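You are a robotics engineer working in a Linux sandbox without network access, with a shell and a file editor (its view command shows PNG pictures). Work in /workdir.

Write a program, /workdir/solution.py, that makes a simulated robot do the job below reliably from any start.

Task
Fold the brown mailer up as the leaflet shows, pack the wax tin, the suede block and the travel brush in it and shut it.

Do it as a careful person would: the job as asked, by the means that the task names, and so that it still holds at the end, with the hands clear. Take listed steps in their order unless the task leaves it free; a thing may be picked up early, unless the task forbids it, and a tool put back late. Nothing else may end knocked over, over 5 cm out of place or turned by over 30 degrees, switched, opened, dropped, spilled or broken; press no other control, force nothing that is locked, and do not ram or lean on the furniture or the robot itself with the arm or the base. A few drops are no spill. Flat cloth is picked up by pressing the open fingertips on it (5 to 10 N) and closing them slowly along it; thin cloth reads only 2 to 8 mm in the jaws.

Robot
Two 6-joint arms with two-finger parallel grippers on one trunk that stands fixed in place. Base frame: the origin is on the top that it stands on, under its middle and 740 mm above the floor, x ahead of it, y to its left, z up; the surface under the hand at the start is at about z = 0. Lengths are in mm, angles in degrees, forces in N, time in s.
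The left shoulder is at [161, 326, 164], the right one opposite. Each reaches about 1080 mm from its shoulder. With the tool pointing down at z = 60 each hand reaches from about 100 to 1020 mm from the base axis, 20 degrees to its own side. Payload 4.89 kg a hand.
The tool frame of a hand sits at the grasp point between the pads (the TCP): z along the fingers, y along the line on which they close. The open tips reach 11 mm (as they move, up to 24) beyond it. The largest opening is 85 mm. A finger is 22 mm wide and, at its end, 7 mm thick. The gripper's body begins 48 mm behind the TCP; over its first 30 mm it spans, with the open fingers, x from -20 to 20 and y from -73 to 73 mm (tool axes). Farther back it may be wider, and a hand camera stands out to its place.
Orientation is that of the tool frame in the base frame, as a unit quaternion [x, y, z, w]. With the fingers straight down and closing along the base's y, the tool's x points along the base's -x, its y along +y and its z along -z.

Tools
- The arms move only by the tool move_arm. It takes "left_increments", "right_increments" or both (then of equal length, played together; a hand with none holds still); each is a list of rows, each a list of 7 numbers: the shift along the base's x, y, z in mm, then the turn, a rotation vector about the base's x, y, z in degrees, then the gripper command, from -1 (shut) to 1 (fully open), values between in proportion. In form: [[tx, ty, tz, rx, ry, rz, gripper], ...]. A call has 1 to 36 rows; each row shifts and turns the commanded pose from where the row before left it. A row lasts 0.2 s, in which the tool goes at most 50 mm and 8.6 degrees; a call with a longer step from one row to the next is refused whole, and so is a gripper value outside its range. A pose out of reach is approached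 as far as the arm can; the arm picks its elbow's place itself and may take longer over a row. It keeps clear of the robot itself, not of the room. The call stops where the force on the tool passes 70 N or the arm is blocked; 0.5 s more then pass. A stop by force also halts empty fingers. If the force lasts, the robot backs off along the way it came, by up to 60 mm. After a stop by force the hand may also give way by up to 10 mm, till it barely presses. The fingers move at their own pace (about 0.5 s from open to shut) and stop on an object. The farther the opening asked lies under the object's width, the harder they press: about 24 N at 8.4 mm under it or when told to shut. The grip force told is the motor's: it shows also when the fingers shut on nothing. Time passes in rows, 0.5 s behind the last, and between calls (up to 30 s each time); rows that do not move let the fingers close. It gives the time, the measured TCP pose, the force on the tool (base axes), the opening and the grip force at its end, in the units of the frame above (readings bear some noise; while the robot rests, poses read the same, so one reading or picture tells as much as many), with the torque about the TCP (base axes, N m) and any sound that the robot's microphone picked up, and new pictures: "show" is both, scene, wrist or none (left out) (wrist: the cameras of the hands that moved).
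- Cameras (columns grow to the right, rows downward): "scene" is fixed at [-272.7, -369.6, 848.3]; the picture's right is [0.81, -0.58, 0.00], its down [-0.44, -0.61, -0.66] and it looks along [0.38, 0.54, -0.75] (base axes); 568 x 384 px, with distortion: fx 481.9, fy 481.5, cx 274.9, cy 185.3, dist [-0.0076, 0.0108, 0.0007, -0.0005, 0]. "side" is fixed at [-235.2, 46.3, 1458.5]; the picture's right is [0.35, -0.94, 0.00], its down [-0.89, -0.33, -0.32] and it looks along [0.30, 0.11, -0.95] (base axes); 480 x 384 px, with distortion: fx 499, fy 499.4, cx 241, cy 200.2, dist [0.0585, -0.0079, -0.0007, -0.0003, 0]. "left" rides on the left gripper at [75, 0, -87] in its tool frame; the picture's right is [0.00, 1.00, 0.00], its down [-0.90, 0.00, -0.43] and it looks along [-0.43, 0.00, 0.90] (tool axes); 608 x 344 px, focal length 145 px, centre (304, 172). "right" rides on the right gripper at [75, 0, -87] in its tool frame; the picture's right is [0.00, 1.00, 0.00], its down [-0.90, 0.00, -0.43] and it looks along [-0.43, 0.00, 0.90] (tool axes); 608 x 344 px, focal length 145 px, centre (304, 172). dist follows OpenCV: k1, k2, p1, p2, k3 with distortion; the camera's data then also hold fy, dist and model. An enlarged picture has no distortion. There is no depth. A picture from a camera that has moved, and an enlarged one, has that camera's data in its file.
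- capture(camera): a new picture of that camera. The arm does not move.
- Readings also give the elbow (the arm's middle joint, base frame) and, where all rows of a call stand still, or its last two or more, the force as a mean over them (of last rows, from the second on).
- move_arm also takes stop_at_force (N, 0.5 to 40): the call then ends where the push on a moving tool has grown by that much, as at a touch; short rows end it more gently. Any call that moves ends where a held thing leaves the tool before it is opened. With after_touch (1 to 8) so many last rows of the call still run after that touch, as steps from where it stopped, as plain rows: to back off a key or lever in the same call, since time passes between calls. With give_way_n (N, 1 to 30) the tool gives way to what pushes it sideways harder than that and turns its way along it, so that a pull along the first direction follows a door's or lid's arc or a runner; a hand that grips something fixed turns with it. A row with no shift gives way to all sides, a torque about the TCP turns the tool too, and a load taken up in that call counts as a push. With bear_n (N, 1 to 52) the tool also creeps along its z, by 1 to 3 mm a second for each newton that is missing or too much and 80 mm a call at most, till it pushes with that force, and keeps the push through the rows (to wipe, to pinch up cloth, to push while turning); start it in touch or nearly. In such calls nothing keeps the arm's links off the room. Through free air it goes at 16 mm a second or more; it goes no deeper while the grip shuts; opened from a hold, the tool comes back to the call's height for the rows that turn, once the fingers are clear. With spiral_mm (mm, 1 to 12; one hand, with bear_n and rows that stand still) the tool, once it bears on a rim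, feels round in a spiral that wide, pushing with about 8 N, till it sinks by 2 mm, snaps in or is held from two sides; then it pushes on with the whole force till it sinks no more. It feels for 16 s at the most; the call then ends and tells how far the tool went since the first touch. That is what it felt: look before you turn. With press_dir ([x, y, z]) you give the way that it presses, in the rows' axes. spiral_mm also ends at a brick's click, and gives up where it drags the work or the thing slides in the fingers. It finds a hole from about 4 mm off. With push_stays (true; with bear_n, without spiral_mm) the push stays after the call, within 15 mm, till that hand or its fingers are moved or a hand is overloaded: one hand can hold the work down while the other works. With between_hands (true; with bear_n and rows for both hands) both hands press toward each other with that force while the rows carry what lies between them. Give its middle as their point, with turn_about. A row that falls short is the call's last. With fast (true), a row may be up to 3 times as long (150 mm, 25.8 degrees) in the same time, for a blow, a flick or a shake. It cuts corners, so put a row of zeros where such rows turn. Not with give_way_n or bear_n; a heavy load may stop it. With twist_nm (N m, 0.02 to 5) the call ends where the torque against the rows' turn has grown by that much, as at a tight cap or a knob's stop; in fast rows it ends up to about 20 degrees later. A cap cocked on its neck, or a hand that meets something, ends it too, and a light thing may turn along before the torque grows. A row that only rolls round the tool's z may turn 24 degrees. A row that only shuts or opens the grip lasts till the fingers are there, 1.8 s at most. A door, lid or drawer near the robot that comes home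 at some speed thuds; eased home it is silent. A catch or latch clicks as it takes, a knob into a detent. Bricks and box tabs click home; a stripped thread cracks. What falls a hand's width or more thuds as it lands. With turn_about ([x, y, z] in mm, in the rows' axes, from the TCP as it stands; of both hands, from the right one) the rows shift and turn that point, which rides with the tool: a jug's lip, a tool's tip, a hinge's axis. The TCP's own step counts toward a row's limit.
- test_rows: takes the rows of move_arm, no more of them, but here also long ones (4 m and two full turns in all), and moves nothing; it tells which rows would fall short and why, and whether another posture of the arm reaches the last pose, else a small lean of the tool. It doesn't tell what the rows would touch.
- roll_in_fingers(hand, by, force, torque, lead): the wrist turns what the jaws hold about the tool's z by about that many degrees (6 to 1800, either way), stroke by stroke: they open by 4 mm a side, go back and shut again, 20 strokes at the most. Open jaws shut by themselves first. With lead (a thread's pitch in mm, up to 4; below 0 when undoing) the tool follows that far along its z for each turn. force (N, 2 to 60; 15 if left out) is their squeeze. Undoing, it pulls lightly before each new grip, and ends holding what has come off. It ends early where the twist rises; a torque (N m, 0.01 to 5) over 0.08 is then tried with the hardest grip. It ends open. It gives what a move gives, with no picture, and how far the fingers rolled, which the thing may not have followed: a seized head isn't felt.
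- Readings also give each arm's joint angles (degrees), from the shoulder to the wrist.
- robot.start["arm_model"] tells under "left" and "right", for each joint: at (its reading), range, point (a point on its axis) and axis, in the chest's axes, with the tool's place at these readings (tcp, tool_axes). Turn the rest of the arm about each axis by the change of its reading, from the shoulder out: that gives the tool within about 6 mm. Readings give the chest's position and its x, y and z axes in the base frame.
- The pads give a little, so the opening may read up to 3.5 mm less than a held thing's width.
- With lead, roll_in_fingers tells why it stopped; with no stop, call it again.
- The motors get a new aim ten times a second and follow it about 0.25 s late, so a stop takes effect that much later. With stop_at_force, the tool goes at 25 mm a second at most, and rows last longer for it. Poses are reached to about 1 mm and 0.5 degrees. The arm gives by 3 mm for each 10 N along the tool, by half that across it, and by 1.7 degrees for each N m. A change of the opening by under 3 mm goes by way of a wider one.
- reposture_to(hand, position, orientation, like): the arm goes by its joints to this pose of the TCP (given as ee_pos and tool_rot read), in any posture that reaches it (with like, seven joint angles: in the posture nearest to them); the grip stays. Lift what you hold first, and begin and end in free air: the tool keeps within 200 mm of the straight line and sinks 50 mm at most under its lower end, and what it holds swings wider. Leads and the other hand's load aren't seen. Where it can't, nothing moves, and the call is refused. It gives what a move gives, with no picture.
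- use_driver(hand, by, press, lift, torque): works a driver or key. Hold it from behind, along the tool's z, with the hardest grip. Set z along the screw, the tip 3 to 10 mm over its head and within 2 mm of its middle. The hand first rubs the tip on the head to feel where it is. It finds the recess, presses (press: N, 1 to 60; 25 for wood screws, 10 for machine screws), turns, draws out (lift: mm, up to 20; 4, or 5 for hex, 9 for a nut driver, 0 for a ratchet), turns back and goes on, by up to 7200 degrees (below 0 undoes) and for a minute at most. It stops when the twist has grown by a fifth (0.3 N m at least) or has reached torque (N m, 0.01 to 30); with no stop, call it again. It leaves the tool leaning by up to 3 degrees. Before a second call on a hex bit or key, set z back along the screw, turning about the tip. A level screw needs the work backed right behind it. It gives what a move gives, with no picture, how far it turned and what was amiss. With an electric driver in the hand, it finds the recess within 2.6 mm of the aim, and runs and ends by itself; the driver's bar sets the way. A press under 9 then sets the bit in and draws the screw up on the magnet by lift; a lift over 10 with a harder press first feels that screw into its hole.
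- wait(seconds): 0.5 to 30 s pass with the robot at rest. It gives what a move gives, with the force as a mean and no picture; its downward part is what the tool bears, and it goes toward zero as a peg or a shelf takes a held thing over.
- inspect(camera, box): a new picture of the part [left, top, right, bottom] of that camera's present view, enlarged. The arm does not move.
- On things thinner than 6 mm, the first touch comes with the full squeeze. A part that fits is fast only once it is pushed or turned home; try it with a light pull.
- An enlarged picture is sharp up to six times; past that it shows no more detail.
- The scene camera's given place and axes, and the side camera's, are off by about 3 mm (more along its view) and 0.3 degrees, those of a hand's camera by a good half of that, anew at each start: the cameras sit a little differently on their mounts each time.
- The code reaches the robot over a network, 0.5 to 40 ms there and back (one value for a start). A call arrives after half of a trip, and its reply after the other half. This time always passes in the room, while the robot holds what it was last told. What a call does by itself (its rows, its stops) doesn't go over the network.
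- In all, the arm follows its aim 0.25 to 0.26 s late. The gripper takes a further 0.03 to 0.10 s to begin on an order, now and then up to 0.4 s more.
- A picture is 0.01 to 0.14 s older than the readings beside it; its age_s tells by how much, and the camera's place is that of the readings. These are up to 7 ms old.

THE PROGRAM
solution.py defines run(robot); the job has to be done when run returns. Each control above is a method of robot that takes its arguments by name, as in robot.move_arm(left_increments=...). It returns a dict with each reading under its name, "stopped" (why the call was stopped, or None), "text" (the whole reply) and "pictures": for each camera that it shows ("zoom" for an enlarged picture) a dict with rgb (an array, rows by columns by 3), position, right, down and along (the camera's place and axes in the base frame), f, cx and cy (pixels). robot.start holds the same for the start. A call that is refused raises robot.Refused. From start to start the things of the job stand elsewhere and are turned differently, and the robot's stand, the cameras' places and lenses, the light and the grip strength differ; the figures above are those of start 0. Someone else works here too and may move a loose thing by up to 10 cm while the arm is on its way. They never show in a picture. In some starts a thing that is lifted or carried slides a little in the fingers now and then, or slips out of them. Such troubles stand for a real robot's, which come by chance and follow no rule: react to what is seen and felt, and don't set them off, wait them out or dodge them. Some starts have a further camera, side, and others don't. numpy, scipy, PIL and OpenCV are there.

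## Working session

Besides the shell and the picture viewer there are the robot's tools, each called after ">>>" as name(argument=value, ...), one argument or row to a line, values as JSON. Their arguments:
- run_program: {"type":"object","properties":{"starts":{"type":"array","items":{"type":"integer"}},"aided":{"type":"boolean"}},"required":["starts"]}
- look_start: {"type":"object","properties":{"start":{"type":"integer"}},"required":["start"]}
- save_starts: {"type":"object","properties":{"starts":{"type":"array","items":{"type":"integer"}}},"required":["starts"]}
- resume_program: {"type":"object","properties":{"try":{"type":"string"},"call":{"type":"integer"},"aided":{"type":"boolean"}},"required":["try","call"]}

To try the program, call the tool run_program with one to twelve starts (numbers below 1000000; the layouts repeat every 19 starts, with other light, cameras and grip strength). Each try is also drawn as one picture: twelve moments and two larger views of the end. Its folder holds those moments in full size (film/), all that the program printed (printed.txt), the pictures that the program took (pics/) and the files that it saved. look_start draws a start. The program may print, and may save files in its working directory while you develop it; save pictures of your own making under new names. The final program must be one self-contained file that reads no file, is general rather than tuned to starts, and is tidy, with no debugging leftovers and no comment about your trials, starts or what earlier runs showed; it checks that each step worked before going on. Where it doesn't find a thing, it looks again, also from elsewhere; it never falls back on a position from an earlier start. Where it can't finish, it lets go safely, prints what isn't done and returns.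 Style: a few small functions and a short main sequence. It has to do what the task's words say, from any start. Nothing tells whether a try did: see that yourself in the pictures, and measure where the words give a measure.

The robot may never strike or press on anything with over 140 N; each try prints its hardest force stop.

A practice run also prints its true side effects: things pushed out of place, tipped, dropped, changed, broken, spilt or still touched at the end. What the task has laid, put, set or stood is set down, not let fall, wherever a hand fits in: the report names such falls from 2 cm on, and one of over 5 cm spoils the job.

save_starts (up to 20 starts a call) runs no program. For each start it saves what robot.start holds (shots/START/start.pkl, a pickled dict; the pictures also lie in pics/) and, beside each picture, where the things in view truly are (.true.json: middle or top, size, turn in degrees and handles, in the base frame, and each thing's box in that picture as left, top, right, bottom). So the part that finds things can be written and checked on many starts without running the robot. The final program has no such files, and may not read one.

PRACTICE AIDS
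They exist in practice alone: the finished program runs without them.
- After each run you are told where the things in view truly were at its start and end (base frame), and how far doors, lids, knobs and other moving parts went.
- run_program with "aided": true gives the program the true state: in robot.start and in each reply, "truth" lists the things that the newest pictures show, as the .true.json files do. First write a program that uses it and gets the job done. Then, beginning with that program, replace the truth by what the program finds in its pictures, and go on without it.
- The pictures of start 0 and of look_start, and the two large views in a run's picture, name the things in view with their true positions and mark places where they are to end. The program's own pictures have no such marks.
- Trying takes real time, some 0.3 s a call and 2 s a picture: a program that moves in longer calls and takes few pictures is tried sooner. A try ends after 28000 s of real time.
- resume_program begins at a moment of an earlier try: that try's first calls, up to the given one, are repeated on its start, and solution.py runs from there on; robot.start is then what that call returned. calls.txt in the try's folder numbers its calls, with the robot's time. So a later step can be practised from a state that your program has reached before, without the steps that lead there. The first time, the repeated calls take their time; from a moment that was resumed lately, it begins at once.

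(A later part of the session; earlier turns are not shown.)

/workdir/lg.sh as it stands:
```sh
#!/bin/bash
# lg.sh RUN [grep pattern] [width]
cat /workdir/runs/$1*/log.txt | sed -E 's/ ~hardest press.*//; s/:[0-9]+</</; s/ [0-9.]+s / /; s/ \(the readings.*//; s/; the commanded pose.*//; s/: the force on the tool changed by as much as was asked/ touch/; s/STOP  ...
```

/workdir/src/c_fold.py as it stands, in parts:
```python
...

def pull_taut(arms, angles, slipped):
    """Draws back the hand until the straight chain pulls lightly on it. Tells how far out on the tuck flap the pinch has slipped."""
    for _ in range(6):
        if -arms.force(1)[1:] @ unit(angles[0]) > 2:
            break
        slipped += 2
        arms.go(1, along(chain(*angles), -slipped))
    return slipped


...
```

>>> run_program(
  starts=[111,104,114,117,121,125,126,129,131],
  aided=true,
)

```text
start 111: the program ran to its end; ended at 895 s after 434 calls; force stops 2, the hardest at 70 N; side effects: none; picture: runs/038_start111/film.png
truly, at the start (base frame, mm): brown mailer middle [39.0, -176.0, 1.0], turned 107.0 degrees; wax tin middle [5.0, 141.0, 9.0], turned 75.0 degrees; brown mailer inside top [35.0, -177.0, 2.0], turned 107.0 degrees; suede block middle [179.0, -364.0, 8.0], turned -18.0 degrees; travel brush middle [118.0, 247.0, 11.0], turned -10.0 degrees
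truly, at the end (base frame, mm): brown mailer middle [220.0, -14.0, 1.0], turned -98.0 degrees; wax tin middle [208.0, -37.0, 11.0], turned -141.0 degrees; brown mailer inside top [224.0, -15.0, 2.0], turned -98.0 degrees; travel brush middle [226.0, 18.0, 13.0], turned -9.0 degrees; brown mailer right wall top middle [208.0, -97.0, 63.0], turned to 83.2 degrees (shut 90.0, open 0.0); brown mailer left wall top middle [232.0, 69.0, 63.0], turned to 85.4 degrees (shut 90.0, open 0.0); brown mailer right back ear middle [235.0, -101.0, 31.0], turned to 89.4 degrees (shut 90.0, open 0.0); brown mailer right lid wing middle [211.0, -90.0, 39.0], turned to 92.4 degrees (shut 90.0, open 0.0); brown mailer left back ear middle [259.0, 65.0, 31.0], turned to 89.4 degrees (shut 90.0, open 0.0); brown mailer left lid wing middle [233.0, 61.0, 39.0], turned to 92.8 degrees (shut 90.0, open 0.0); brown mailer right outer wall middle [207.0, -99.0, 32.0], turned to 89.6 degrees (shut 90.0, open 0.0); brown mailer right inner wall middle [208.0, -94.0, 33.0], turned to 96.1 degrees (shut 90.0, open 0.0); brown mailer left outer wall middle [232.0, 71.0, 32.0], turned to 89.6 degrees (shut 90.0, open 0.0); brown mailer left inner wall middle [231.0, 66.0, 33.0], turned to 93.9 degrees (shut 90.0, open 0.0); brown mailer right front ear middle [180.0, -93.0, 31.0], turned to 89.4 degrees (shut 90.0, open 0.0); brown mailer left front ear middle [204.0, 73.0, 31.0], turned to 89.4 degrees (shut 90.0, open 0.0)
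truly, parts that move: brown mailer front wall turns from 90 (shut) to 0 (open) degrees: 0 at the start, 0 to 149.8 on the way, 88.1 at the end; brown mailer left front ear turns from 90 (shut) to 0 (open) degrees: -0 at the start, -27.7 to 96.1 on the way, 89.4 at the end; brown mailer right front ear turns from 90 (shut) to 0 (open) degrees: -0 at the start, -27.7 to 91.5 on the way, 89.4 at the end; brown mailer left outer wall turns from 90 (shut) to 0 (open) degrees: -0 at the start, -0 to 90.4 on the way, 89.6 at the end; brown mailer left wall top turns from 90 (shut) to 0 (open) degrees: -0 at the start, -0 to 88 on the way, 85.4 at the end; brown mailer left inner wall turns from 90 (shut) to 0 (open) degrees: -0 at the start, -0 to 125.1 on the way, 93.9 at the end; brown mailer right outer wall turns from 90 (shut) to 0 (open) degrees: -0 at the start, -0 to 90.4 on the way, 89.6 at the end; brown mailer right back ear turns from 90 (shut) to 0 (open) degrees: 0 at the start, -27.7 to 145.6 on the way, 89.4 at the end
The mailer is folded, packed and shut.

start 104: the program ran to its end; ended at 661 s after 330 calls; force stops 0; side effects: none; picture: runs/038_start104/film.png
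truly, at the start (base frame, mm): brown mailer middle [154.0, -21.0, 1.0], turned -60.0 degrees; wax tin middle [171.0, -174.0, 11.0], turned 70.0 degrees; brown mailer inside top [157.0, -19.0, 2.0], turned -60.0 degrees; suede block middle [160.0, 335.0, 8.0], turned -14.0 degrees; travel brush middle [172.0, -293.0, 11.0], turned 63.0 degrees; brown mailer tuck flap middle [355.0, 97.0, 1.0], turned to -0.0 degrees (shut 90.0, open 0.0); brown mailer right inner wall middle [247.0, -179.0, 1.0], turned to 0.0 degrees (shut 90.0, open 0.0); brown mailer right lid wing middle [341.0, -27.0, 1.0], turned to 0.0 degrees (shut 90.0, open 0.0); brown mailer lid middle [290.0, 59.0, 1.0], turned to -0.0 degrees (shut 90.0, open 0.0); brown mailer right wall top middle [230.0, -150.0, 1.0], turned to 0.0 degrees (shut 90.0, open 0.0); brown mailer right back ear middle [274.0, -72.0, 1.0], turned to 0.0 degrees (shut 90.0, open 0.0); mailer leaflet middle [487.0, 422.0, 133.0], turned -104.0 degrees
truly, at the end (base frame, mm): brown mailer middle [244.0, -24.0, 1.0], turned -93.0 degrees; wax tin middle [229.0, -52.0, 11.0], turned 156.0 degrees; brown mailer inside top [248.0, -24.0, 2.0], turned -93.0 degrees; suede block middle [273.0, -42.0, 10.0], turned 87.0 degrees; travel brush middle [246.0, 6.0, 13.0], turned -4.0 degrees; brown mailer left wall top middle [248.0, 60.0, 63.0], turned to 85.0 degrees (shut 90.0, open 0.0); brown mailer right wall top middle [240.0, -108.0, 63.0], turned to 87.3 degrees (shut 90.0, open 0.0); brown mailer left back ear middle [275.0, 58.0, 30.0], turned to 89.4 degrees (shut 90.0, open 0.0); brown mailer left lid wing middle [250.0, 52.0, 38.0], turned to 92.8 degrees (shut 90.0, open 0.0); brown mailer left outer wall middle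 [248.0, 62.0, 32.0], turned to 89.6 degrees (shut 90.0, open 0.0); brown mailer right lid wing middle [243.0, -100.0, 38.0], turned to 92.8 degrees (shut 90.0, open 0.0); brown mailer left inner wall middle [247.0, 57.0, 33.0], turned to 94.3 degrees (shut 90.0, open 0.0); brown mailer right outer wall middle [240.0, -110.0, 32.0], turned to 89.6 degrees (shut 90.0, open 0.0); brown mailer right inner wall middle [240.0, -105.0, 33.0], turned to 92.0 degrees (shut 90.0, open 0.0); brown mailer right front ear middle [212.0, -106.0, 31.0], turned to 89.4 degrees (shut 90.0, open 0.0); brown mailer lid middle [246.0, -24.0, 61.0], turned to 93.1 degrees (shut 90.0, open 0.0)
truly, parts that move: brown mailer tuck flap turns from 90 (shut) to 0 (open) degrees: -0 at the start, -0 to 105 on the way, 86.3 at the end; brown mailer right inner wall turns from 90 (shut) to 0 (open) degrees: 0 at the start, 0 to 124.7 on the way, 92 at the end; brown mailer right lid wing turns from 90 (shut) to 0 (open) degrees: 0 at the start, 0 to 172 on the way, 92.8 at the end; brown mailer lid turns from 90 (shut) to 0 (open) degrees: -0 at the start, -77.7 to 93.1 on the way, 93.1 at the end; brown mailer right wall top turns from 90 (shut) to 0 (open) degrees: 0 at the start, -0.1 to 89.6 on the way, 87.3 at the end; brown mailer right back ear turns from 90 (shut) to 0 (open) degrees: 0 at the start, -27.7 to 151.2 on the way, 89.4 at the end; brown mailer left lid wing turns from 90 (shut) to 0 (open) degrees: 0 at the start, 0 to 172 on the way, 92.8 at the end; brown mailer right outer wall turns from 90 (shut) to 0 (open) degrees: -0 at the start, -0.1 to 90.4 on the way, 89.6 at the end
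The mailer is folded, packed and shut.

start 114: the program ran to its end; ended at 605 s after 312 calls; force stops 0; side effects: none; picture: runs/038_start114/film.png
truly, at the start (base frame, mm): brown mailer middle [52.0, 166.0, 1.0], turned -126.0 degrees; wax tin middle [133.0, -148.0, 9.0], turned -144.0 degrees; brown mailer inside top [55.0, 164.0, 2.0], turned -126.0 degrees; suede block middle [291.0, 280.0, 8.0], turned -93.0 degrees; travel brush middle [379.0, -31.0, 11.0], turned 124.0 degrees; mailer leaflet middle [516.0, 552.0, 133.0], turned -87.0 degrees; brown mailer tuck flap middle [240.0, 29.0, 1.0], turned to -0.0 degrees (shut 90.0, open 0.0); brown mailer left lid wing middle [239.0, 154.0, 1.0], turned to 0.0 degrees (shut 90.0, open 0.0); brown mailer lid middle [179.0, 73.0, 1.0], turned to -0.0 degrees (shut 90.0, open 0.0); brown mailer right lid wing middle [120.0, -8.0, 1.0], turned to 0.0 degrees (shut 90.0, open 0.0); brown mailer left back ear middle [176.0, 205.0, 1.0], turned to 0.0 degrees (shut 90.0, open 0.0); brown mailer back wall middle [116.0, 119.0, 1.0], turned to -0.0 degrees (shut 90.0, open 0.0); brown mailer left inner wall middle [160.0, 314.0, 1.0], turned to -0.0 degrees (shut 90.0, open 0.0)
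truly, at the end (base frame, mm): brown mailer middle [258.0, -29.0, 1.0], turned -84.0 degrees; wax tin middle [245.0, -53.0, 11.0], turned 103.0 degrees; suede block middle [291.0, -43.0, 10.0], turned -83.0 degrees; travel brush middle [257.0, 0.0, 13.0], turned -174.0 degrees; brown mailer right wall top middle [267.0, -112.0, 63.0], turned to 82.7 degrees (shut 90.0, open 0.0); brown mailer left wall top middle [248.0, 54.0, 63.0], turned to 84.0 degrees (shut 90.0, open 0.0); brown mailer right back ear middle [294.0, -109.0, 30.0], turned to 89.4 degrees (shut 90.0, open 0.0); brown mailer left back ear middle [276.0, 57.0, 30.0], turned to 89.4 degrees (shut 90.0, open 0.0); brown mailer right lid wing middle [268.0, -105.0, 38.0], turned to 92.6 degrees (shut 90.0, open 0.0); brown mailer left lid wing middle [251.0, 47.0, 38.0], turned to 92.5 degrees (shut 90.0, open 0.0); brown mailer right outer wall middle [267.0, -114.0, 32.0], turned to 89.6 degrees (shut 90.0, open 0.0); brown mailer right inner wall middle [267.0, -109.0, 33.0], turned to 96.6 degrees (shut 90.0, open 0.0); brown mailer left outer wall middle [248.0, 56.0, 32.0], turned to 89.6 degrees (shut 90.0, open 0.0); brown mailer left inner wall middle [249.0, 51.0, 33.0], turned to 95.3 degrees (shut 90.0, open 0.0); brown mailer right front ear middle [239.0, -115.0, 31.0], turned to 89.4 degrees (shut 90.0, open 0.0); brown mailer left front ear middle [221.0, 51.0, 31.0], turned to 89.4 degrees (shut 90.0, open 0.0)
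truly, parts that move: brown mailer tuck flap turns from 90 (shut) to 0 (open) degrees: -0 at the start, -0 to 112.3 on the way, 87.1 at the end; brown mailer left lid wing turns from 90 (shut) to 0 (open) degrees: 0 at the start, 0 to 172 on the way, 92.5 at the end; brown mailer lid turns from 90 (shut) to 0 (open) degrees: -0 at the start, -75.4 to 92.6 on the way, 92.4 at the end; brown mailer right lid wing turns from 90 (shut) to 0 (open) degrees: 0 at the start, 0 to 172 on the way, 92.6 at the end; brown mailer left back ear turns from 90 (shut) to 0 (open) degrees: 0 at the start, -23.5 to 147.6 on the way, 89.4 at the end; brown mailer back wall turns from 90 (shut) to 0 (open) degrees: -0 at the start, -0.1 to 147.7 on the way, 90.1 at the end; brown mailer left inner wall turns from 90 (shut) to 0 (open) degrees: -0 at the start, -0.1 to 125.3 on the way, 95.3 at the end; brown mailer left outer wall turns from 90 (shut) to 0 (open) degrees: -0 at the start, -0.1 to 90.4 on the way, 89.6 at the end
The mailer is folded, packed and shut.

start 117: the program ran to its end; ended at 514 s after 252 calls; force stops 0; side effects: none; picture: runs/038_start117/film.png
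truly, at the start (base frame, mm): brown mailer middle [203.0, 14.0, 1.0], turned -86.0 degrees; brown mailer inside top [207.0, 14.0, 2.0], turned -86.0 degrees; suede block middle [81.0, 182.0, 8.0], turned 167.0 degrees; travel brush middle [217.0, -138.0, 13.0], turned 168.0 degrees; brown mailer tuck flap middle [436.0, 29.0, 1.0], turned to -0.0 degrees (shut 90.0, open 0.0); brown mailer left lid wing middle [354.0, 125.0, 1.0], turned to 0.0 degrees (shut 90.0, open 0.0); brown mailer lid middle [361.0, 24.0, 1.0], turned to -0.0 degrees (shut 90.0, open 0.0); mailer leaflet middle [514.0, 441.0, 133.0], turned -81.0 degrees; brown mailer right lid wing middle [368.0, -76.0, 1.0], turned to 0.0 degrees (shut 90.0, open 0.0); brown mailer left back ear middle [274.0, 123.0, 1.0], turned to 0.0 degrees (shut 90.0, open 0.0); brown mailer back wall middle [283.0, 19.0, 1.0], turned to -0.0 degrees (shut 90.0, open 0.0); brown mailer right inner wall middle [215.0, -169.0, 1.0], turned to 0.0 degrees (shut 90.0, open 0.0); brown mailer right back ear middle [288.0, -85.0, 1.0], turned to 0.0 degrees (shut 90.0, open 0.0)
truly, at the end (base frame, mm): brown mailer middle [251.0, -14.0, 1.0], turned -85.0 degrees; wax tin middle [180.0, -191.0, 26.0], turned 126.0 degrees; brown mailer inside top [255.0, -13.0, 2.0], turned -85.0 degrees; suede block middle [342.0, 263.0, 8.0], turned 45.0 degrees; travel brush middle [340.0, -297.0, 11.0], turned -90.0 degrees; brown mailer right wall top middle [259.0, -97.0, 63.0], turned to 85.7 degrees (shut 90.0, open 0.0); brown mailer right front ear middle [230.0, -100.0, 31.0], turned to 89.4 degrees (shut 90.0, open 0.0); brown mailer right outer wall middle [259.0, -99.0, 32.0], turned to 89.5 degrees (shut 90.0, open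 0.0); brown mailer right inner wall middle [258.0, -94.0, 33.0], turned to 93.6 degrees (shut 90.0, open 0.0); brown mailer right back ear middle [290.0, -94.0, 33.0], turned to 89.4 degrees (shut 90.0, open 0.0); brown mailer right lid wing middle [349.0, -105.0, 97.0], turned to 0.3 degrees (shut 90.0, open 0.0); brown mailer front wall middle [201.0, -18.0, 32.0], turned to 87.8 degrees (shut 90.0, open 0.0); brown mailer back wall middle [303.0, -9.0, 32.0], turned to 82.6 degrees (shut 90.0, open 0.0); brown mailer lid middle [340.0, -5.0, 97.0], turned to -36.4 degrees (shut 90.0, open 0.0); brown mailer left lid wing middle [330.0, 95.0, 97.0], turned to 0.2 degrees (shut 90.0, open 0.0); brown mailer tuck flap middle [373.0, -2.0, 159.0], turned to 43.3 degrees (shut 90.0, open 0.0)
truly, parts that move: brown mailer tuck flap turns from 90 (shut) to 0 (open) degrees: -0 at the start, -0 to 57.9 on the way, 43.3 at the end; brown mailer left lid wing turns from 90 (shut) to 0 (open) degrees: 0 at the start, 0 to 0.3 on the way, 0.2 at the end; brown mailer lid turns from 90 (shut) to 0 (open) degrees: -0 at the start, -75.1 to 4.5 on the way, -36.4 at the end; brown mailer right lid wing turns from 90 (shut) to 0 (open) degrees: 0 at the start, 0 to 0.4 on the way, 0.3 at the end; brown mailer left back ear turns from 90 (shut) to 0 (open) degrees: 0 at the start, -26 to 145.7 on the way, 89.4 at the end; brown mailer back wall turns from 90 (shut) to 0 (open) degrees: -0 at the start, -0.1 to 148.6 on the way, 82.6 at the end; brown mailer right inner wall turns from 90 (shut) to 0 (open) degrees: 0 at the start, 0 to 126.3 on the way, 93.6 at the end; brown mailer right back ear turns from 90 (shut) to 0 (open) degrees: 0 at the start, -26 to 146.2 on the way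, 89.4 at the end
Not finished: the wax tin could not be moved

start 121: the program ran to its end; ended at 426 s after 215 calls; force stops 3, the hardest at 93 N; side effects: none; picture: runs/038_start121/film.png
truly, at the start (base frame, mm): brown mailer middle [145.0, 49.0, 1.0], turned -99.0 degrees; wax tin middle [158.0, -215.0, 9.0], turned 175.0 degrees; brown mailer inside top [149.0, 48.0, 2.0], turned -99.0 degrees; suede block middle [83.0, 279.0, 8.0], turned 0.0 degrees; travel brush middle [4.0, -167.0, 11.0], turned 9.0 degrees; mailer leaflet middle [499.0, 378.0, 133.0], turned -103.0 degrees; brown mailer tuck flap middle [375.0, 12.0, 1.0], turned to -0.0 degrees (shut 90.0, open 0.0); brown mailer left lid wing middle [318.0, 123.0, 1.0], turned to 0.0 degrees (shut 90.0, open 0.0); brown mailer right lid wing middle [286.0, -75.0, 1.0], turned to 0.0 degrees (shut 90.0, open 0.0); brown mailer lid middle [301.0, 24.0, 1.0], turned to -0.0 degrees (shut 90.0, open 0.0)
truly, at the end (base frame, mm): brown mailer middle [155.0, 27.0, 43.0], turned -99.0 degrees; wax tin middle [340.0, -279.0, 9.0], turned -6.0 degrees; brown mailer inside top [158.0, 26.0, 40.0], turned -99.0 degrees; suede block middle [363.0, 516.0, 8.0], turned -135.0 degrees; travel brush middle [439.0, -236.0, 11.0], turned -90.0 degrees; brown mailer left front ear middle [179.0, 105.0, 90.0], turned to 95.5 degrees (shut 90.0, open 0.0); brown mailer right inner wall middle [198.0, -87.0, 78.0], turned to 70.2 degrees (shut 90.0, open 0.0); brown mailer right wall top middle [176.0, -107.0, 67.0], turned to 22.5 degrees (shut 90.0, open 0.0); brown mailer left lid wing middle [302.0, 105.0, 6.0], turned to 0.5 degrees (shut 90.0, open 0.0); brown mailer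 left wall top middle [179.0, 175.0, 43.0], turned to 0.8 degrees (shut 90.0, open 0.0); brown mailer left inner wall middle [186.0, 207.0, 44.0], turned to 0.9 degrees (shut 90.0, open 0.0); brown mailer left back ear middle [218.0, 102.0, 26.0], turned to 89.4 degrees (shut 90.0, open 0.0); brown mailer left outer wall middle [174.0, 142.0, 43.0], turned to 0.7 degrees (shut 90.0, open 0.0); brown mailer right front ear middle [153.0, -57.0, 90.0], turned to 92.1 degrees (shut 90.0, open 0.0); brown mailer right lid wing middle [271.0, -93.0, 6.0], turned to 0.8 degrees (shut 90.0, open 0.0); brown mailer front wall middle [153.0, 27.0, 106.0], turned to 76.0 degrees (shut 90.0, open 0.0)
truly, parts that move: brown mailer tuck flap turns from 90 (shut) to 0 (open) degrees: -0 at the start, -0 to 58.4 on the way, 41.3 at the end; brown mailer left lid wing turns from 90 (shut) to 0 (open) degrees: 0 at the start, 0 to 0.5 on the way, 0.5 at the end; brown mailer right lid wing turns from 90 (shut) to 0 (open) degrees: 0 at the start, 0 to 0.8 on the way, 0.8 at the end; brown mailer lid turns from 90 (shut) to 0 (open) degrees: -0 at the start, -73.2 to 4.3 on the way, -14.9 at the end; brown mailer left back ear turns from 90 (shut) to 0 (open) degrees: 0 at the start, -23.4 to 148.2 on the way, 89.4 at the end; brown mailer right back ear turns from 90 (shut) to 0 (open) degrees: 0 at the start, -23.4 to 148.5 on the way, 80.3 at the end; brown mailer left outer wall turns from 90 (shut) to 0 (open) degrees: -0 at the start, -0 to 2.6 on the way, 0.7 at the end; brown mailer left wall top turns from 90 (shut) to 0 (open) degrees: -0 at the start, -0 to 1 on the way, 0.8 at the end
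Not finished: the right wall crease stands at 0 instead of 90 degrees, the right rim crease stands at 0 instead of 85 degrees, the right inner crease stands at 23 instead of 94 degrees

start 125: the program ran to its end; ended at 726 s after 367 calls; force stops 0; side effects: none; picture: runs/038_start125/film.png
truly, at the start (base frame, mm): brown mailer middle [222.0, -91.0, 1.0], turned 87.0 degrees; wax tin middle [122.0, 287.0, 9.0], turned 106.0 degrees; brown mailer inside top [218.0, -90.0, 2.0], turned 87.0 degrees; suede block middle [248.0, -439.0, 8.0], turned 70.0 degrees; travel brush middle [22.0, 124.0, 11.0], turned 173.0 degrees; brown mailer right front ear middle [305.0, 10.0, 1.0], turned to -0.0 degrees (shut 90.0, open 0.0); brown mailer right inner wall middle [231.0, 92.0, 1.0], turned to -0.0 degrees (shut 90.0, open 0.0); brown mailer front wall middle [301.0, -95.0, 1.0], turned to -0.0 degrees (shut 90.0, open 0.0); brown mailer right wall top middle [230.0, 59.0, 1.0], turned to -0.0 degrees (shut 90.0, open 0.0); brown mailer right outer wall middle [228.0, 26.0, 1.0], turned to -0.0 degrees (shut 90.0, open 0.0)
truly, at the end (base frame, mm): brown mailer middle [241.0, -23.0, 1.0], turned -88.0 degrees; wax tin middle [229.0, -42.0, 11.0], turned -87.0 degrees; brown mailer inside top [245.0, -23.0, 2.0], turned -88.0 degrees; suede block middle [272.0, -36.0, 10.0], turned -88.0 degrees; travel brush middle [244.0, 7.0, 13.0], turned -177.0 degrees; brown mailer right wall top middle [244.0, -107.0, 63.0], turned to 84.2 degrees (shut 90.0, open 0.0); brown mailer left wall top middle [239.0, 60.0, 63.0], turned to 85.1 degrees (shut 90.0, open 0.0); brown mailer right back ear middle [272.0, -106.0, 31.0], turned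 to 89.4 degrees (shut 90.0, open 0.0); brown mailer right lid wing middle [247.0, -100.0, 38.0], turned to 92.9 degrees (shut 90.0, open 0.0); brown mailer left back ear middle [267.0, 61.0, 31.0], turned to 89.4 degrees (shut 90.0, open 0.0); brown mailer right outer wall middle [244.0, -109.0, 32.0], turned to 89.6 degrees (shut 90.0, open 0.0); brown mailer right inner wall middle [244.0, -104.0, 33.0], turned to 95.1 degrees (shut 90.0, open 0.0); brown mailer left lid wing middle [242.0, 53.0, 38.0], turned to 93.4 degrees (shut 90.0, open 0.0); brown mailer left outer wall middle [239.0, 63.0, 32.0], turned to 89.6 degrees (shut 90.0, open 0.0); brown mailer left inner wall middle [239.0, 58.0, 33.0], turned to 94.3 degrees (shut 90.0, open 0.0); brown mailer right front ear middle [216.0, -108.0, 31.0], turned to 89.4 degrees (shut 90.0, open 0.0)
truly, parts that move: brown mailer right front ear turns from 90 (shut) to 0 (open) degrees: -0 at the start, -23.6 to 92.1 on the way, 89.4 at the end; brown mailer right inner wall turns from 90 (shut) to 0 (open) degrees: -0 at the start, -0.1 to 125.2 on the way, 95.1 at the end; brown mailer front wall turns from 90 (shut) to 0 (open) degrees: -0 at the start, -0 to 147.8 on the way, 89.2 at the end; brown mailer right wall top turns from 90 (shut) to 0 (open) degrees: -0 at the start, -0 to 88.2 on the way, 84.2 at the end; brown mailer right outer wall turns from 90 (shut) to 0 (open) degrees: -0 at the start, -0.1 to 90.4 on the way, 89.6 at the end; brown mailer left front ear turns from 90 (shut) to 0 (open) degrees: -0 at the start, -23.6 to 90.6 on the way, 89.4 at the end; brown mailer left outer wall turns from 90 (shut) to 0 (open) degrees: -0 at the start, -0 to 90.4 on the way, 89.6 at the end; brown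 mailer left wall top turns from 90 (shut) to 0 (open) degrees: -0 at the start, -0 to 88.1 on the way, 85.1 at the end
The mailer is folded, packed and shut.

start 126: the program ran to its end; ended at 661 s after 310 calls; force stops 0; side effects: none; picture: runs/038_start126/film.png
truly, at the start (base frame, mm): brown mailer middle [184.0, 44.0, 1.0], turned -92.0 degrees; wax tin middle [62.0, -213.0, 9.0], turned 104.0 degrees; brown mailer inside top [188.0, 43.0, 2.0], turned -92.0 degrees; suede block middle [199.0, 245.0, 10.0], turned 164.0 degrees; travel brush middle [187.0, -145.0, 13.0], turned 49.0 degrees; mailer leaflet middle [445.0, 458.0, 133.0], turned -94.0 degrees; brown mailer left lid wing middle [345.0, 139.0, 1.0], turned to 0.0 degrees (shut 90.0, open 0.0); brown mailer tuck flap middle [417.0, 36.0, 1.0], turned to -0.0 degrees (shut 90.0, open 0.0); brown mailer lid middle [342.0, 38.0, 1.0], turned to -0.0 degrees (shut 90.0, open 0.0); brown mailer left back ear middle [265.0, 145.0, 1.0], turned to 0.0 degrees (shut 90.0, open 0.0); brown mailer right lid wing middle [339.0, -62.0, 1.0], turned to 0.0 degrees (shut 90.0, open 0.0); brown mailer back wall middle [263.0, 41.0, 1.0], turned to -0.0 degrees (shut 90.0, open 0.0); brown mailer left inner wall middle [190.0, 226.0, 1.0], turned to -0.0 degrees (shut 90.0, open 0.0); brown mailer left wall top middle [189.0, 194.0, 1.0], turned to -0.0 degrees (shut 90.0, open 0.0); brown mailer left outer wall middle [188.0, 161.0, 1.0], turned to -0.0 degrees (shut 90.0, open 0.0); brown mailer right back ear middle [258.0, -63.0, 1.0], turned to 0.0 degrees (shut 90.0, open 0.0)
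truly, at the end (base frame, mm): brown mailer middle [246.0, -17.0, 1.0], turned -88.0 degrees; suede block middle [277.0, -30.0, 10.0], turned 92.0 degrees; brown mailer left wall top middle [242.0, 67.0, 63.0], turned to 85.8 degrees (shut 90.0, open 0.0); brown mailer right wall top middle [249.0, -101.0, 63.0], turned to 83.7 degrees (shut 90.0, open 0.0); brown mailer left back ear middle [270.0, 68.0, 31.0], turned to 89.4 degrees (shut 90.0, open 0.0); brown mailer left lid wing middle [245.0, 59.0, 38.0], turned to 93.4 degrees (shut 90.0, open 0.0); brown mailer right lid wing middle [252.0, -93.0, 38.0], turned to 93.9 degrees (shut 90.0, open 0.0); brown mailer left outer wall middle [242.0, 69.0, 32.0], turned to 89.6 degrees (shut 90.0, open 0.0); brown mailer left inner wall middle [243.0, 64.0, 33.0], turned to 93.5 degrees (shut 90.0, open 0.0); brown mailer right outer wall middle [250.0, -103.0, 32.0], turned to 89.6 degrees (shut 90.0, open 0.0); brown mailer right inner wall middle [249.0, -98.0, 33.0], turned to 95.6 degrees (shut 90.0, open 0.0); brown mailer left front ear middle [214.0, 65.0, 31.0], turned to 89.4 degrees (shut 90.0, open 0.0); brown mailer right front ear middle [221.0, -102.0, 31.0], turned to 89.4 degrees (shut 90.0, open 0.0); brown mailer lid middle [248.0, -17.0, 61.0], turned to 93.3 degrees (shut 90.0, open 0.0); brown mailer back wall middle [295.0, -15.0, 32.0], turned to 89.2 degrees (shut 90.0, open 0.0); brown mailer tuck flap middle [200.0, -19.0, 31.0], turned to 86.1 degrees (shut 90.0, open 0.0)
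truly, parts that move: brown mailer left lid wing turns from 90 (shut) to 0 (open) degrees: 0 at the start, 0 to 172 on the way, 93.4 at the end; brown mailer tuck flap turns from 90 (shut) to 0 (open) degrees: -0 at the start, -0 to 110.4 on the way, 86.1 at the end; brown mailer lid turns from 90 (shut) to 0 (open) degrees: -0 at the start, -76.9 to 93.3 on the way, 93.3 at the end; brown mailer left back ear turns from 90 (shut) to 0 (open) degrees: 0 at the start, -27.7 to 146.9 on the way, 89.4 at the end; brown mailer right lid wing turns from 90 (shut) to 0 (open) degrees: 0 at the start, 0 to 172 on the way, 93.9 at the end; brown mailer back wall turns from 90 (shut) to 0 (open) degrees: -0 at the start, -0.1 to 149.2 on the way, 89.2 at the end; brown mailer left inner wall turns from 90 (shut) to 0 (open) degrees: -0 at the start, -0.4 to 126 on the way, 93.5 at the end; brown mailer left wall top turns from 90 (shut) to 0 (open) degrees: -0 at the start, -0.1 to 88.3 on the way, 85.8 at the end
The mailer is folded, packed and shut.

start 129: the program ran to its end; ended at 836 s after 422 calls; force stops 0; side effects: none; picture: runs/038_start129/film.png
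truly, at the start (base frame, mm): brown mailer middle [102.0, -136.0, 1.0], turned 89.0 degrees; wax tin middle [225.0, 109.0, 9.0], turned -31.0 degrees; brown mailer inside top [98.0, -136.0, 2.0], turned 89.0 degrees; suede block middle [264.0, -401.0, 8.0], turned -141.0 degrees; travel brush middle [34.0, 151.0, 11.0], turned -175.0 degrees; brown mailer front wall middle [181.0, -137.0, 1.0], turned to 0.0 degrees (shut 90.0, open 0.0)
truly, at the end (base frame, mm): brown mailer middle [241.0, -10.0, 1.0], turned -90.0 degrees; wax tin middle [228.0, -43.0, 11.0], turned 96.0 degrees; brown mailer inside top [245.0, -10.0, 2.0], turned -90.0 degrees; suede block middle [270.0, -41.0, 10.0], turned -81.0 degrees; travel brush middle [247.0, 20.0, 13.0], turned 179.0 degrees; brown mailer left wall top middle [241.0, 73.0, 63.0], turned to 87.0 degrees (shut 90.0, open 0.0); brown mailer right wall top middle [241.0, -94.0, 63.0], turned to 92.5 degrees (shut 90.0, open 0.0); brown mailer left back ear middle [269.0, 73.0, 31.0], turned to 89.4 degrees (shut 90.0, open 0.0); brown mailer right back ear middle [269.0, -94.0, 31.0], turned to 89.4 degrees (shut 90.0, open 0.0); brown mailer left lid wing middle [244.0, 66.0, 39.0], turned to 92.9 degrees (shut 90.0, open 0.0); brown mailer right lid wing middle [244.0, -87.0, 39.0], turned to 92.3 degrees (shut 90.0, open 0.0); brown mailer left outer wall middle [241.0, 76.0, 32.0], turned to 89.5 degrees (shut 90.0, open 0.0); brown mailer left inner wall middle [241.0, 71.0, 33.0], turned to 92.3 degrees (shut 90.0, open 0.0); brown mailer right outer wall middle [241.0, -96.0, 32.0], turned to 89.6 degrees (shut 90.0, open 0.0); brown mailer right inner wall middle [241.0, -91.0, 33.0], turned to 86.8 degrees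 (shut 90.0, open 0.0); brown mailer left front ear middle [212.0, 73.0, 31.0], turned to 89.4 degrees (shut 90.0, open 0.0)
truly, parts that move: brown mailer front wall turns from 90 (shut) to 0 (open) degrees: 0 at the start, 0 to 149.7 on the way, 87.9 at the end; brown mailer left front ear turns from 90 (shut) to 0 (open) degrees: -0 at the start, -27.7 to 91.8 on the way, 89.4 at the end; brown mailer right front ear turns from 90 (shut) to 0 (open) degrees: -0 at the start, -27.7 to 94.3 on the way, 89.4 at the end; brown mailer right inner wall turns from 90 (shut) to 0 (open) degrees: -0 at the start, -0 to 126 on the way, 86.8 at the end; brown mailer left outer wall turns from 90 (shut) to 0 (open) degrees: -0 at the start, -0 to 90.4 on the way, 89.5 at the end; brown mailer right outer wall turns from 90 (shut) to 0 (open) degrees: -0 at the start, -0 to 90.6 on the way, 89.6 at the end; brown mailer right wall top turns from 90 (shut) to 0 (open) degrees: -0 at the start, -0 to 96.1 on the way, 92.5 at the end; brown mailer left wall top turns from 90 (shut) to 0 (open) degrees: -0 at the start, -0.1 to 89.2 on the way, 87 at the end
The mailer is folded, packed and shut.

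start 131: the program ran to its end; ended at 346 s after 194 calls; force stops 0; side effects: none; picture: runs/038_start131/film.png
truly, at the start (base frame, mm): brown mailer middle [170.0, -51.0, 1.0], turned -98.0 degrees; wax tin middle [170.0, -331.0, 9.0], turned -122.0 degrees; brown mailer inside top [174.0, -51.0, 2.0], turned -98.0 degrees; suede block middle [19.0, 195.0, 8.0], turned 42.0 degrees; travel brush middle [317.0, -308.0, 11.0], turned 89.0 degrees; brown mailer tuck flap middle [401.0, -85.0, 1.0], turned to -0.0 degrees (shut 90.0, open 0.0); brown mailer left lid wing middle [342.0, 25.0, 1.0], turned to 0.0 degrees (shut 90.0, open 0.0); brown mailer lid middle [326.0, -74.0, 1.0], turned to -0.0 degrees (shut 90.0, open 0.0); brown mailer left back ear middle [262.0, 41.0, 1.0], turned to 0.0 degrees (shut 90.0, open 0.0); brown mailer back wall middle [249.0, -62.0, 1.0], turned to -0.0 degrees (shut 90.0, open 0.0); brown mailer right lid wing middle [312.0, -173.0, 1.0], turned to 0.0 degrees (shut 90.0, open 0.0); brown mailer right back ear middle [232.0, -166.0, 1.0], turned to 0.0 degrees (shut 90.0, open 0.0); brown mailer left outer wall middle [187.0, 65.0, 1.0], turned to -0.0 degrees (shut 90.0, open 0.0); brown mailer left wall top middle [192.0, 98.0, 1.0], turned to -0.0 degrees (shut 90.0, open 0.0); brown mailer left inner wall middle [197.0, 130.0, 1.0], turned to -0.0 degrees (shut 90.0, open 0.0); brown mailer right outer wall middle [153.0, -167.0, 1.0], turned to -0.0 degrees (shut 90.0, open 0.0)
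truly, at the end (base frame, mm): brown mailer middle [242.0, -17.0, 1.0], turned -90.0 degrees; wax tin middle [420.0, -279.0, 9.0], turned 118.0 degrees; brown mailer inside top [246.0, -17.0, 2.0], turned -90.0 degrees; suede block middle [19.0, 195.0, 8.0], turned 42.0 degrees; travel brush middle [361.0, -359.0, 11.0], turned 90.0 degrees; brown mailer right lid wing middle [360.0, -117.0, 78.0], turned to 1.0 degrees (shut 90.0, open 0.0); brown mailer tuck flap middle [383.0, -16.0, 149.0], turned to 5.5 degrees (shut 90.0, open 0.0); brown mailer left lid wing middle [360.0, 84.0, 78.0], turned to 0.2 degrees (shut 90.0, open 0.0); brown mailer right back ear middle [310.0, -117.0, 26.0], turned to 34.6 degrees (shut 90.0, open 0.0); brown mailer lid middle [360.0, -16.0, 77.0], turned to 39.0 degrees (shut 90.0, open 0.0); brown mailer left back ear middle [315.0, 88.0, 16.0], turned to 0.2 degrees (shut 90.0, open 0.0); brown mailer right front ear middle [208.0, -99.0, 34.0], turned to 91.9 degrees (shut 90.0, open 0.0); brown mailer right wall top middle [242.0, -167.0, 1.0], turned to -0.0 degrees (shut 90.0, open 0.0); brown mailer right outer wall middle [242.0, -134.0, 1.0], turned to 0.0 degrees (shut 90.0, open 0.0); brown mailer left inner wall middle [242.0, 166.0, 1.0], turned to -0.0 degrees (shut 90.0, open 0.0); brown mailer right inner wall middle [243.0, -200.0, 1.0], turned to -0.0 degrees (shut 90.0, open 0.0)
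truly, parts that move: brown mailer tuck flap turns from 90 (shut) to 0 (open) degrees: -0 at the start, -40.1 to 58.2 on the way, 5.5 at the end; brown mailer left lid wing turns from 90 (shut) to 0 (open) degrees: 0 at the start, 0 to 0.2 on the way, 0.2 at the end; brown mailer lid turns from 90 (shut) to 0 (open) degrees: -0 at the start, -1 to 73.4 on the way, 39 at the end; brown mailer left back ear turns from 90 (shut) to 0 (open) degrees: 0 at the start, 0 to 0.2 on the way, 0.2 at the end; brown mailer back wall turns from 90 (shut) to 0 (open) degrees: -0 at the start, -0.1 to 95 on the way, 31 at the end; brown mailer right lid wing turns from 90 (shut) to 0 (open) degrees: 0 at the start, 0 to 1.1 on the way, 1 at the end; brown mailer right back ear turns from 90 (shut) to 0 (open) degrees: 0 at the start, 0 to 34.6 on the way, 34.6 at the end; brown mailer left outer wall turns from 90 (shut) to 0 (open) degrees: -0 at the start, -0 to 0.3 on the way, 0 at the end
Not finished: the right back ear crease stands at 21 instead of 90 degrees
```

```bash
cd /workdir && ./lg.sh 038_start131 '.' 200 | awk '$1>=100 && $1<=200' | grep -v "drag<" | tail -42
```

```text
115 SEE fold_back_wall<fold p61 [260 -41 -78] 263/318 err[-0.5 -0.1  0.3]
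117   c63 press<fold_back_wall L[1 -24 9]
118   c64 press<fold_back_wall L[0 -24 4] e[0.2 0.1 10.7] lF[-6 0 26]
119   c65 bear<press L[0 -24 4] e[0.3 0.1 14.4] lF[-8 0 37]
124   c66 fold_back_wall<fold lF[-7 0 37] R[31 10 184] rF[5 3 -4] o2.1
128   c67 fold_back_wall<fold lF[-6 2 36] R[29 213 78] rF[-1 -6 -2] o2.1
136   c68 fold_back_wall<fold lF[-6 -3 36] R[31 23 149] rF[9 2 2] o2.1
140   c69 fold_back_wall<fold lF[-7 -3 35] R[31 23 149] rF[7 1 2] o2.1
142   c70 fold_back_wall<fold lF[-6 -2 35] R[30 110 163] o2.1
144   c71 fold_back_wall<fold lF[-7 0 36] R[119 1 189]
145   c72 fold_back_wall<fold L[1 -23 20]
145 SEE fold<fold_tray p73 [260 -41 -77] 187/244 err[-0.1 -0.2 -0.3] back=74(42) lid=-20(34) tuck=43 Lbe=-11(0) Rbe=-28(0)
148   c75 let_go<fold L[-13 -36 62]
148   c76 let_go<fold L[-13 -36 131]
149   c77 let_go<fold R[118 -1 189]
154   c78 overview<fold L[-182 104 216] R[129 31 214]
154 SEE fold<fold_tray p79 [260 -42 -77] 330/386 err[ 0.6 -1.1 -0.2] back=80(42) lid=-30(34) tuck=36(6) Lbe=-19(0) Rbe=-18(0)
157   c81 fold_front_wall<fold L[-29 20 86]
158   c82 press<fold_front_wall L[-29 29 10]
160   c83 press<fold_front_wall L[-30 27 2] e[0.1 -0.7 10.3] lF[-4 -3 30]
160   c84 bear<press L[-30 27 2] e[0.2 -0.6 13.1] lF[-6 -3 37]
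162   c85 fold_front_wall<fold lF[-7 -3 38] R[60 -109 89]
163   c86 lift_flap<fold_front_wall lF[-4 -3 36] R[53 -125 45]
163 SEE lift_flap<fold_front_wall p87 [261 -42 -77] 185/191 err[ 0.7 -0.1 -0.2] front=1(1) back=81(42) lid=-38(34) Lbe=-12(0) Rbe=-12(0)
164   c89 catch_edge<lift_flap lF[-6 -3 37] R[43 -124 4]
165   c90 catch_edge<lift_flap lF[-6 -3 37] R[44 -127 0]
167   c91 catch_edge<lift_flap lF[-5 -1 36] R[54 -119 0] rF[-2 -4 0]
170   c92 catch_edge<lift_flap lF[-3 0 36] R[54 -89 50]
171   c93 lift_flap<fold_front_wall lF[-3 -1 37] R[54 -127 45]
171 SEE lift_flap<fold_front_wall p94 [263 -42 -76] 176/183 err[ 0.9 -0.1  0.3] front=25(26) back=81(42) lid=-38(34) Lbe=-12(0) Rbe=-12(0)
176   c96 fold_front_wall<fold lF[-2 -1 36] R[66 -28 35]
184   c97 fold_front_wall<fold lF[-3 0 36] R[65 -20 24] rF[1 -3 6]
186   c98 fold_front_wall<fold lF[-2 1 36] R[65 -95 88]
187   c99 fold_front_wall<fold L[-45 16 85]
187 SEE fold<fold_tray p100 [261 -41 -76] 303/320 err[ 0.4 -0.3 -0.3] front=91(88) back=81(42) lid=-38(34) tuck=40(6) Lfe=-13(-12) Lbe=-12(0) Rfe=-13(-12)
189   c102 let_go<recentre L[-58 15 127]
190   c103 let_go<recentre R[68 -93 135]
191   c104 let_go<recentre L[-57 15 129]
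191   c105 let_go<recentre R[68 -93 134]
194   c106 stand_by<recentre L[-264 147 279]
198   c107 recentre<fold R[30 -50 82] o39.9
200   c108 close_on<recentre R[30 -50 37] o2.1
```

```bash
cd /workdir && ./lg.sh 038_start121 '.' 200 | awk '$1>=300' | head -52
```

```text
306   c146 right_walls<fold lF[-1 -5 24] R[57 -81 88]
313   c147 right_walls<fold lF[-1 -5 26] R[29 105 143]
319   c148 right_walls<fold lF[-3 -4 24] R[160 80 214]
319 SEE fold<fold_tray p149 [248 -17 -94] 215/238 err[0.3 0.2 0. ] front=87(88) back=79(81) lid=-31(-35)
322   c151 lift_side<fold_side L[-41 -2 88] e[0.9 -1.3 2.7] R[159 79 214]
324   c152 lift_side<fold_side L[124 -11 88] e[1.5 -3. 2.6] R[229 21 84]
325   c153 press<lift_side L[123 -9 10]
327   c154 press<lift_side L[122 -9 4] e[-0.2 -0.5 9.8] lF[-7 -6 22]
328   c155 bear<press L[122 -8 4] e[-0.2 -0.4 13. ] lF[-7 -8 30]
328   c156 lift_flap<lift_side lF[-5 -8 30] R[229 20 46]
328 SEE lift_flap<lift_side p157 [247 -17 -94] 58/58 err[ 0.7 -1.   0.2] Ri=-0(0)
330   c159 catch_edge<lift_flap lF[-5 -8 31] R[229 28 4]
331   c160 catch_edge<lift_flap lF[-5 -9 28] R[229 29 1]
332   c161 catch_edge<lift_flap lF[-5 -8 28] R[223 25 1] e[2.9 3.3 0.7] rF[14 6 0]
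336   c162 catch_edge<lift_flap lF[-6 -8 29] R[190 24 55] e[0.5 1.8 2.3] rF[3 1 7]
336   c163 lift_flap<lift_side lF[-6 -8 30] R[229 22 46]
336 SEE lift_flap<lift_side p164 [247 -16 -94] 52/53 err[-0.6 -1.1  0.2] Ri=23(24)
340   c166 roll_side<fold_side lF[-5 -7 29] R[232 29 87]
341   c167 hold_floor<roll_side L[123 -7 84] R[232 29 86]
343   c168 hold_floor<roll_side L[-59 0 85]
344   c169 press<hold_floor L[-43 0 6]
345   c170 press<hold_floor L[-41 1 4] e[0.7 0.9 8.1] lF[-3 -4 19]
346   c171 bear<press L[-41 1 4] e[0.7 0.9 10. ] lF[-3 -7 26]
347   c172 roll_side<fold_side lF[-3 -5 26] R[229 28 8]
353   c173 roll_side<fold_side lF[-3 2 6] R[72 20 47] e[-10.9 -8.7 22.9] rF[4 0 -1] o18.8 STOP row 27 (right hand): the force on the tool passed its limit at 70 N
353 FAILED roll_side<fold_side stopped in row 27 (right hand): the force on the tool passed its limit at 70 N
354   c174 let_go<fold L[-52 5 47]
355   c175 let_go<fold R[72 21 47] o24.5
356   c176 let_go<fold R[75 -8 83] o24.5
357   c177 let_go<fold L[-52 5 126] e[-0.6 0.3 -3.8]
358   c178 let_go<fold R[74 -8 129] o24.1
365   c179 overview<fold L[-181 60 214] R[136 84 217] e[-2.7 1.5 2.4]
365 SEE fold<fold_tray p180 [247 -16 -94] 69/212 err[21.5 72.2  0.1] Rw=0(49) Rr=0(22) Ri=23(70)
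368   c182 roll_side<fold_side R[231 27 87]
369   c183 hold_floor<roll_side L[-181 60 214] R[231 27 87]
372   c184 hold_floor<roll_side L[-59 -2 82] e[0.8 -2.1 -3.3]
372   c185 press<hold_floor L[-41 -1 7]
374   c186 press<hold_floor L[-42 0 4] e[0.5 -0.4 7.8] lF[-2 -6 28]
375   c187 roll_side<fold_side lF[-3 -6 28] R[227 29 7]
381   c188 roll_side<fold_side lF[-3 -5 28] R[80 27 33] e[-3.1 -1.5 9. ] rF[2 4 29] o3.8
382   c189 roll_side<fold_side lF[-4 -5 28] R[80 28 28] e[-3.7 -1.3 16.9] rF[8 9 57] o2.9
384   c190 push_till_click<roll_side lF[-3 1 8] R[79 27 29] e[-4.7 -1.7 22.8] rF[-2 1 10] o4.0 STOP row 2 (right hand): the force on the tool passed its limit at 73 N
384 FAILED push_till_click<roll_side stopped in row 2 (right hand): the force on the tool passed its limit at 73 N
385   c191 let_go<fold L[-53 -2 48] rF[1 -3 8]
386   c192 let_go<fold R[82 4 65] o4.0
387   c193 let_go<fold L[-53 -1 128]
388   c194 let_go<fold R[83 4 128] e[2.3 0.6 -2. ] o4.0
394   c195 overview<fold L[-180 60 213] R[138 83 212]
394 SEE fold<fold_tray p196 [247 -16 -94] 72/172 err[26.1 83.2  1.5] Rw=0(49) Rr=0(22) Ri=23(70)
397   c198 roll_side<fold_side R[232 26 82] e[-0.2 -1.6 -2.7]
398   c199 hold_floor<roll_side L[-180 60 213] R[232 27 83]
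401   c200 hold_floor<roll_side L[-61 0 83]
```

```bash
cd /workdir && for d in runs/03[78]_start*; do n=${d#runs/}; echo -n "${n/start/} "; ./lg.sh $n 'c[0-9]+ (fold_back_wall|pull_taut)' 200 | grep ' o[12]\.' | grep -o -E 'pull_taut|rF\[[^]]*\]|R\[[^]]*\]' | tr '\n' ' ' | sed 's/pull_taut/T/g' | cut -c1-210; done; ./lg.sh 038_start131 '.' 200 | awk '$1>=80 && $1<=115' | tail -22
```

```text
037_104 R[28 9 185] rF[-7 1 -4] R[29 213 80] rF[-2 -4 -1] R[28 20 153] rF[-1 1 6] R[28 20 153] rF[0 2 6] R[29 108 165] 
037_111 R[32 9 184] rF[8 2 -4] R[32 214 81] R[33 25 150] rF[-2 1 7] R[33 25 150] rF[-3 1 6] R[32 111 162] rF[6 0 0] 
037_113 R[31 8 184] rF[6 2 -6] R[30 211 78] rF[0 -6 -2] R[32 21 151] rF[9 1 5] R[32 21 151] rF[7 1 5] R[31 108 164] 
037_115 R[29 9 185] rF[2 1 -4] R[30 212 78] rF[-1 -6 -3] R[30 22 151] rF[-1 1 5] R[30 22 151] rF[-1 1 4] R[30 110 164] 
037_118 R[30 9 186] rF[-4 2 -5] R[31 212 79] rF[0 -7 -2] R[30 22 152] rF[-2 1 5] R[30 22 152] rF[-1 0 6] R[31 110 164] 
037_120 R[33 9 184] rF[7 2 -4] R[30 213 79] rF[-1 -3 -1] R[33 21 151] rF[9 0 6] R[33 21 151] rF[9 2 4] R[31 110 165] rF[4 0 0] 
037_124 R[31 8 185] rF[3 2 -6] R[30 213 79] T R[30 213 80] rF[-1 -3 -2] R[31 22 154] rF[2 1 5] R[31 22 154] rF[1 1 6] R[31 110 168] 
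037_127 R[31 10 184] rF[-2 3 -5] R[30 212 77] rF[-1 -6 -2] R[32 24 149] rF[2 1 7] R[32 24 149] rF[3 1 5] R[31 110 162] rF[6 0 0] 
038_104 R[30 9 185] rF[0 1 -4] R[29 211 79] rF[-2 -5 -1] R[30 22 149] rF[4 1 6] R[30 22 149] rF[4 2 6] R[30 109 164] 
038_111 R[31 10 185] rF[2 1 -3] R[30 215 79] rF[3 0 -1] T R[30 214 81] rF[4 -2 0] R[31 23 153] rF[4 1 5] R[31 23 153] rF[6 1 6] R[31 109 165] 
038_114 R[29 9 184] rF[-2 1 -3] R[30 212 79] rF[-2 -5 -1] R[29 24 153] rF[-5 1 6] R[29 24 152] rF[-5 1 5] R[30 109 163] rF[4 -1 0] 
038_117 R[32 10 184] rF[5 1 -6] R[31 213 80] rF[-3 0 0] T R[31 212 81] rF[2 -3 -2] R[32 24 152] rF[9 2 6] R[32 24 152] rF[8 0 4] R[32 110 167] 
038_121 R[31 8 186] rF[-7 2 -5] R[31 212 79] T R[31 212 80] rF[1 -3 -2] R[31 23 153] rF[-2 2 6] R[31 23 153] rF[-1 0 4] R[32 109 166] 
038_125 R[31 9 185] rF[6 3 -5] R[30 212 78] rF[0 -5 -2] R[32 23 151] rF[6 2 5] R[32 23 151] rF[7 1 6] R[31 109 166] 
038_126 R[31 10 184] rF[5 1 -4] R[29 212 78] rF[0 -6 -2] R[31 24 151] rF[10 2 5] R[31 24 150] rF[9 2 5] R[30 110 165] 
038_129 R[32 10 185] rF[8 2 -3] R[31 214 79] rF[-2 2 0] T R[31 214 80] rF[1 -3 -1] R[33 22 153] rF[5 1 6] R[33 22 153] rF[5 1 5] R[32 109 166] rF[6 1 0] 
038_131 R[31 10 184] rF[5 3 -4] R[29 213 78] rF[-1 -6 -2] R[31 23 149] rF[9 2 2] R[31 23 149] rF[7 1 2] R[30 110 163] 
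81   c37 bear<press L[28 136 4] e[0.8 0.7 12. ] lF[-5 -5 31]
82   c38 lift_flap<grab_flap lF[-5 -5 31] R[30 277 42]
82 SEE lift_flap<grab_flap p39 [170 -53 262] 129/143 err[ 1.9 -0.9  0.2] tuck=0(0)
83   c41 catch_edge<lift_flap lF[-5 -5 31] R[30 278 5]
85   c42 catch_edge<lift_flap lF[-6 -5 31] R[30 278 0] rF[2 0 10]
86   c43 catch_edge<lift_flap lF[-5 -6 31] R[30 274 0] e[-0.3 5.2 2.8] rF[0 11 7]
89   c44 catch_edge<lift_flap lF[-5 -5 30] R[30 247 48] e[-0.2 3.4 3.4] rF[1 8 9]
90   c45 lift_flap<grab_flap lF[-4 -4 32] R[29 277 41]
90 SEE lift_flap<grab_flap p46 [170 -53 262] 118/130 err[ 1.7 -0.5  0.1] tuck=25(25)
98   c48 grab_flap<fetch_blank lF[-5 -5 31] R[31 242 60] o34.1
100   c49 close_on<grab_flap lF[-5 -5 32] R[29 220 24] o2.1
101   c50 grab_flap<fetch_blank L[27 136 44]
105   c51 stand_by<grab_flap L[-323 124 278]
106   c52 drag<fetch_blank R[11 236 24] o2.1
107   c53 drag<fetch_blank R[-6 251 24] o2.1
108   c54 drag<fetch_blank R[-23 265 24] o2.1
109   c55 drag<fetch_blank R[-40 278 24] o2.1
110   c56 drag<fetch_blank R[-57 291 24] o2.1
111   c57 drag<fetch_blank R[-74 304 24] o2.1
111 SEE drag<fetch_blank p58 [260 -42 -78] 281/369 err[ 1.1 -1.   0.3]
115   c60 fold_back_wall<fold L[0 -24 48]
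115 SEE fold_back_wall<fold p61 [260 -41 -78] 263/318 err[-0.5 -0.1  0.3]
```

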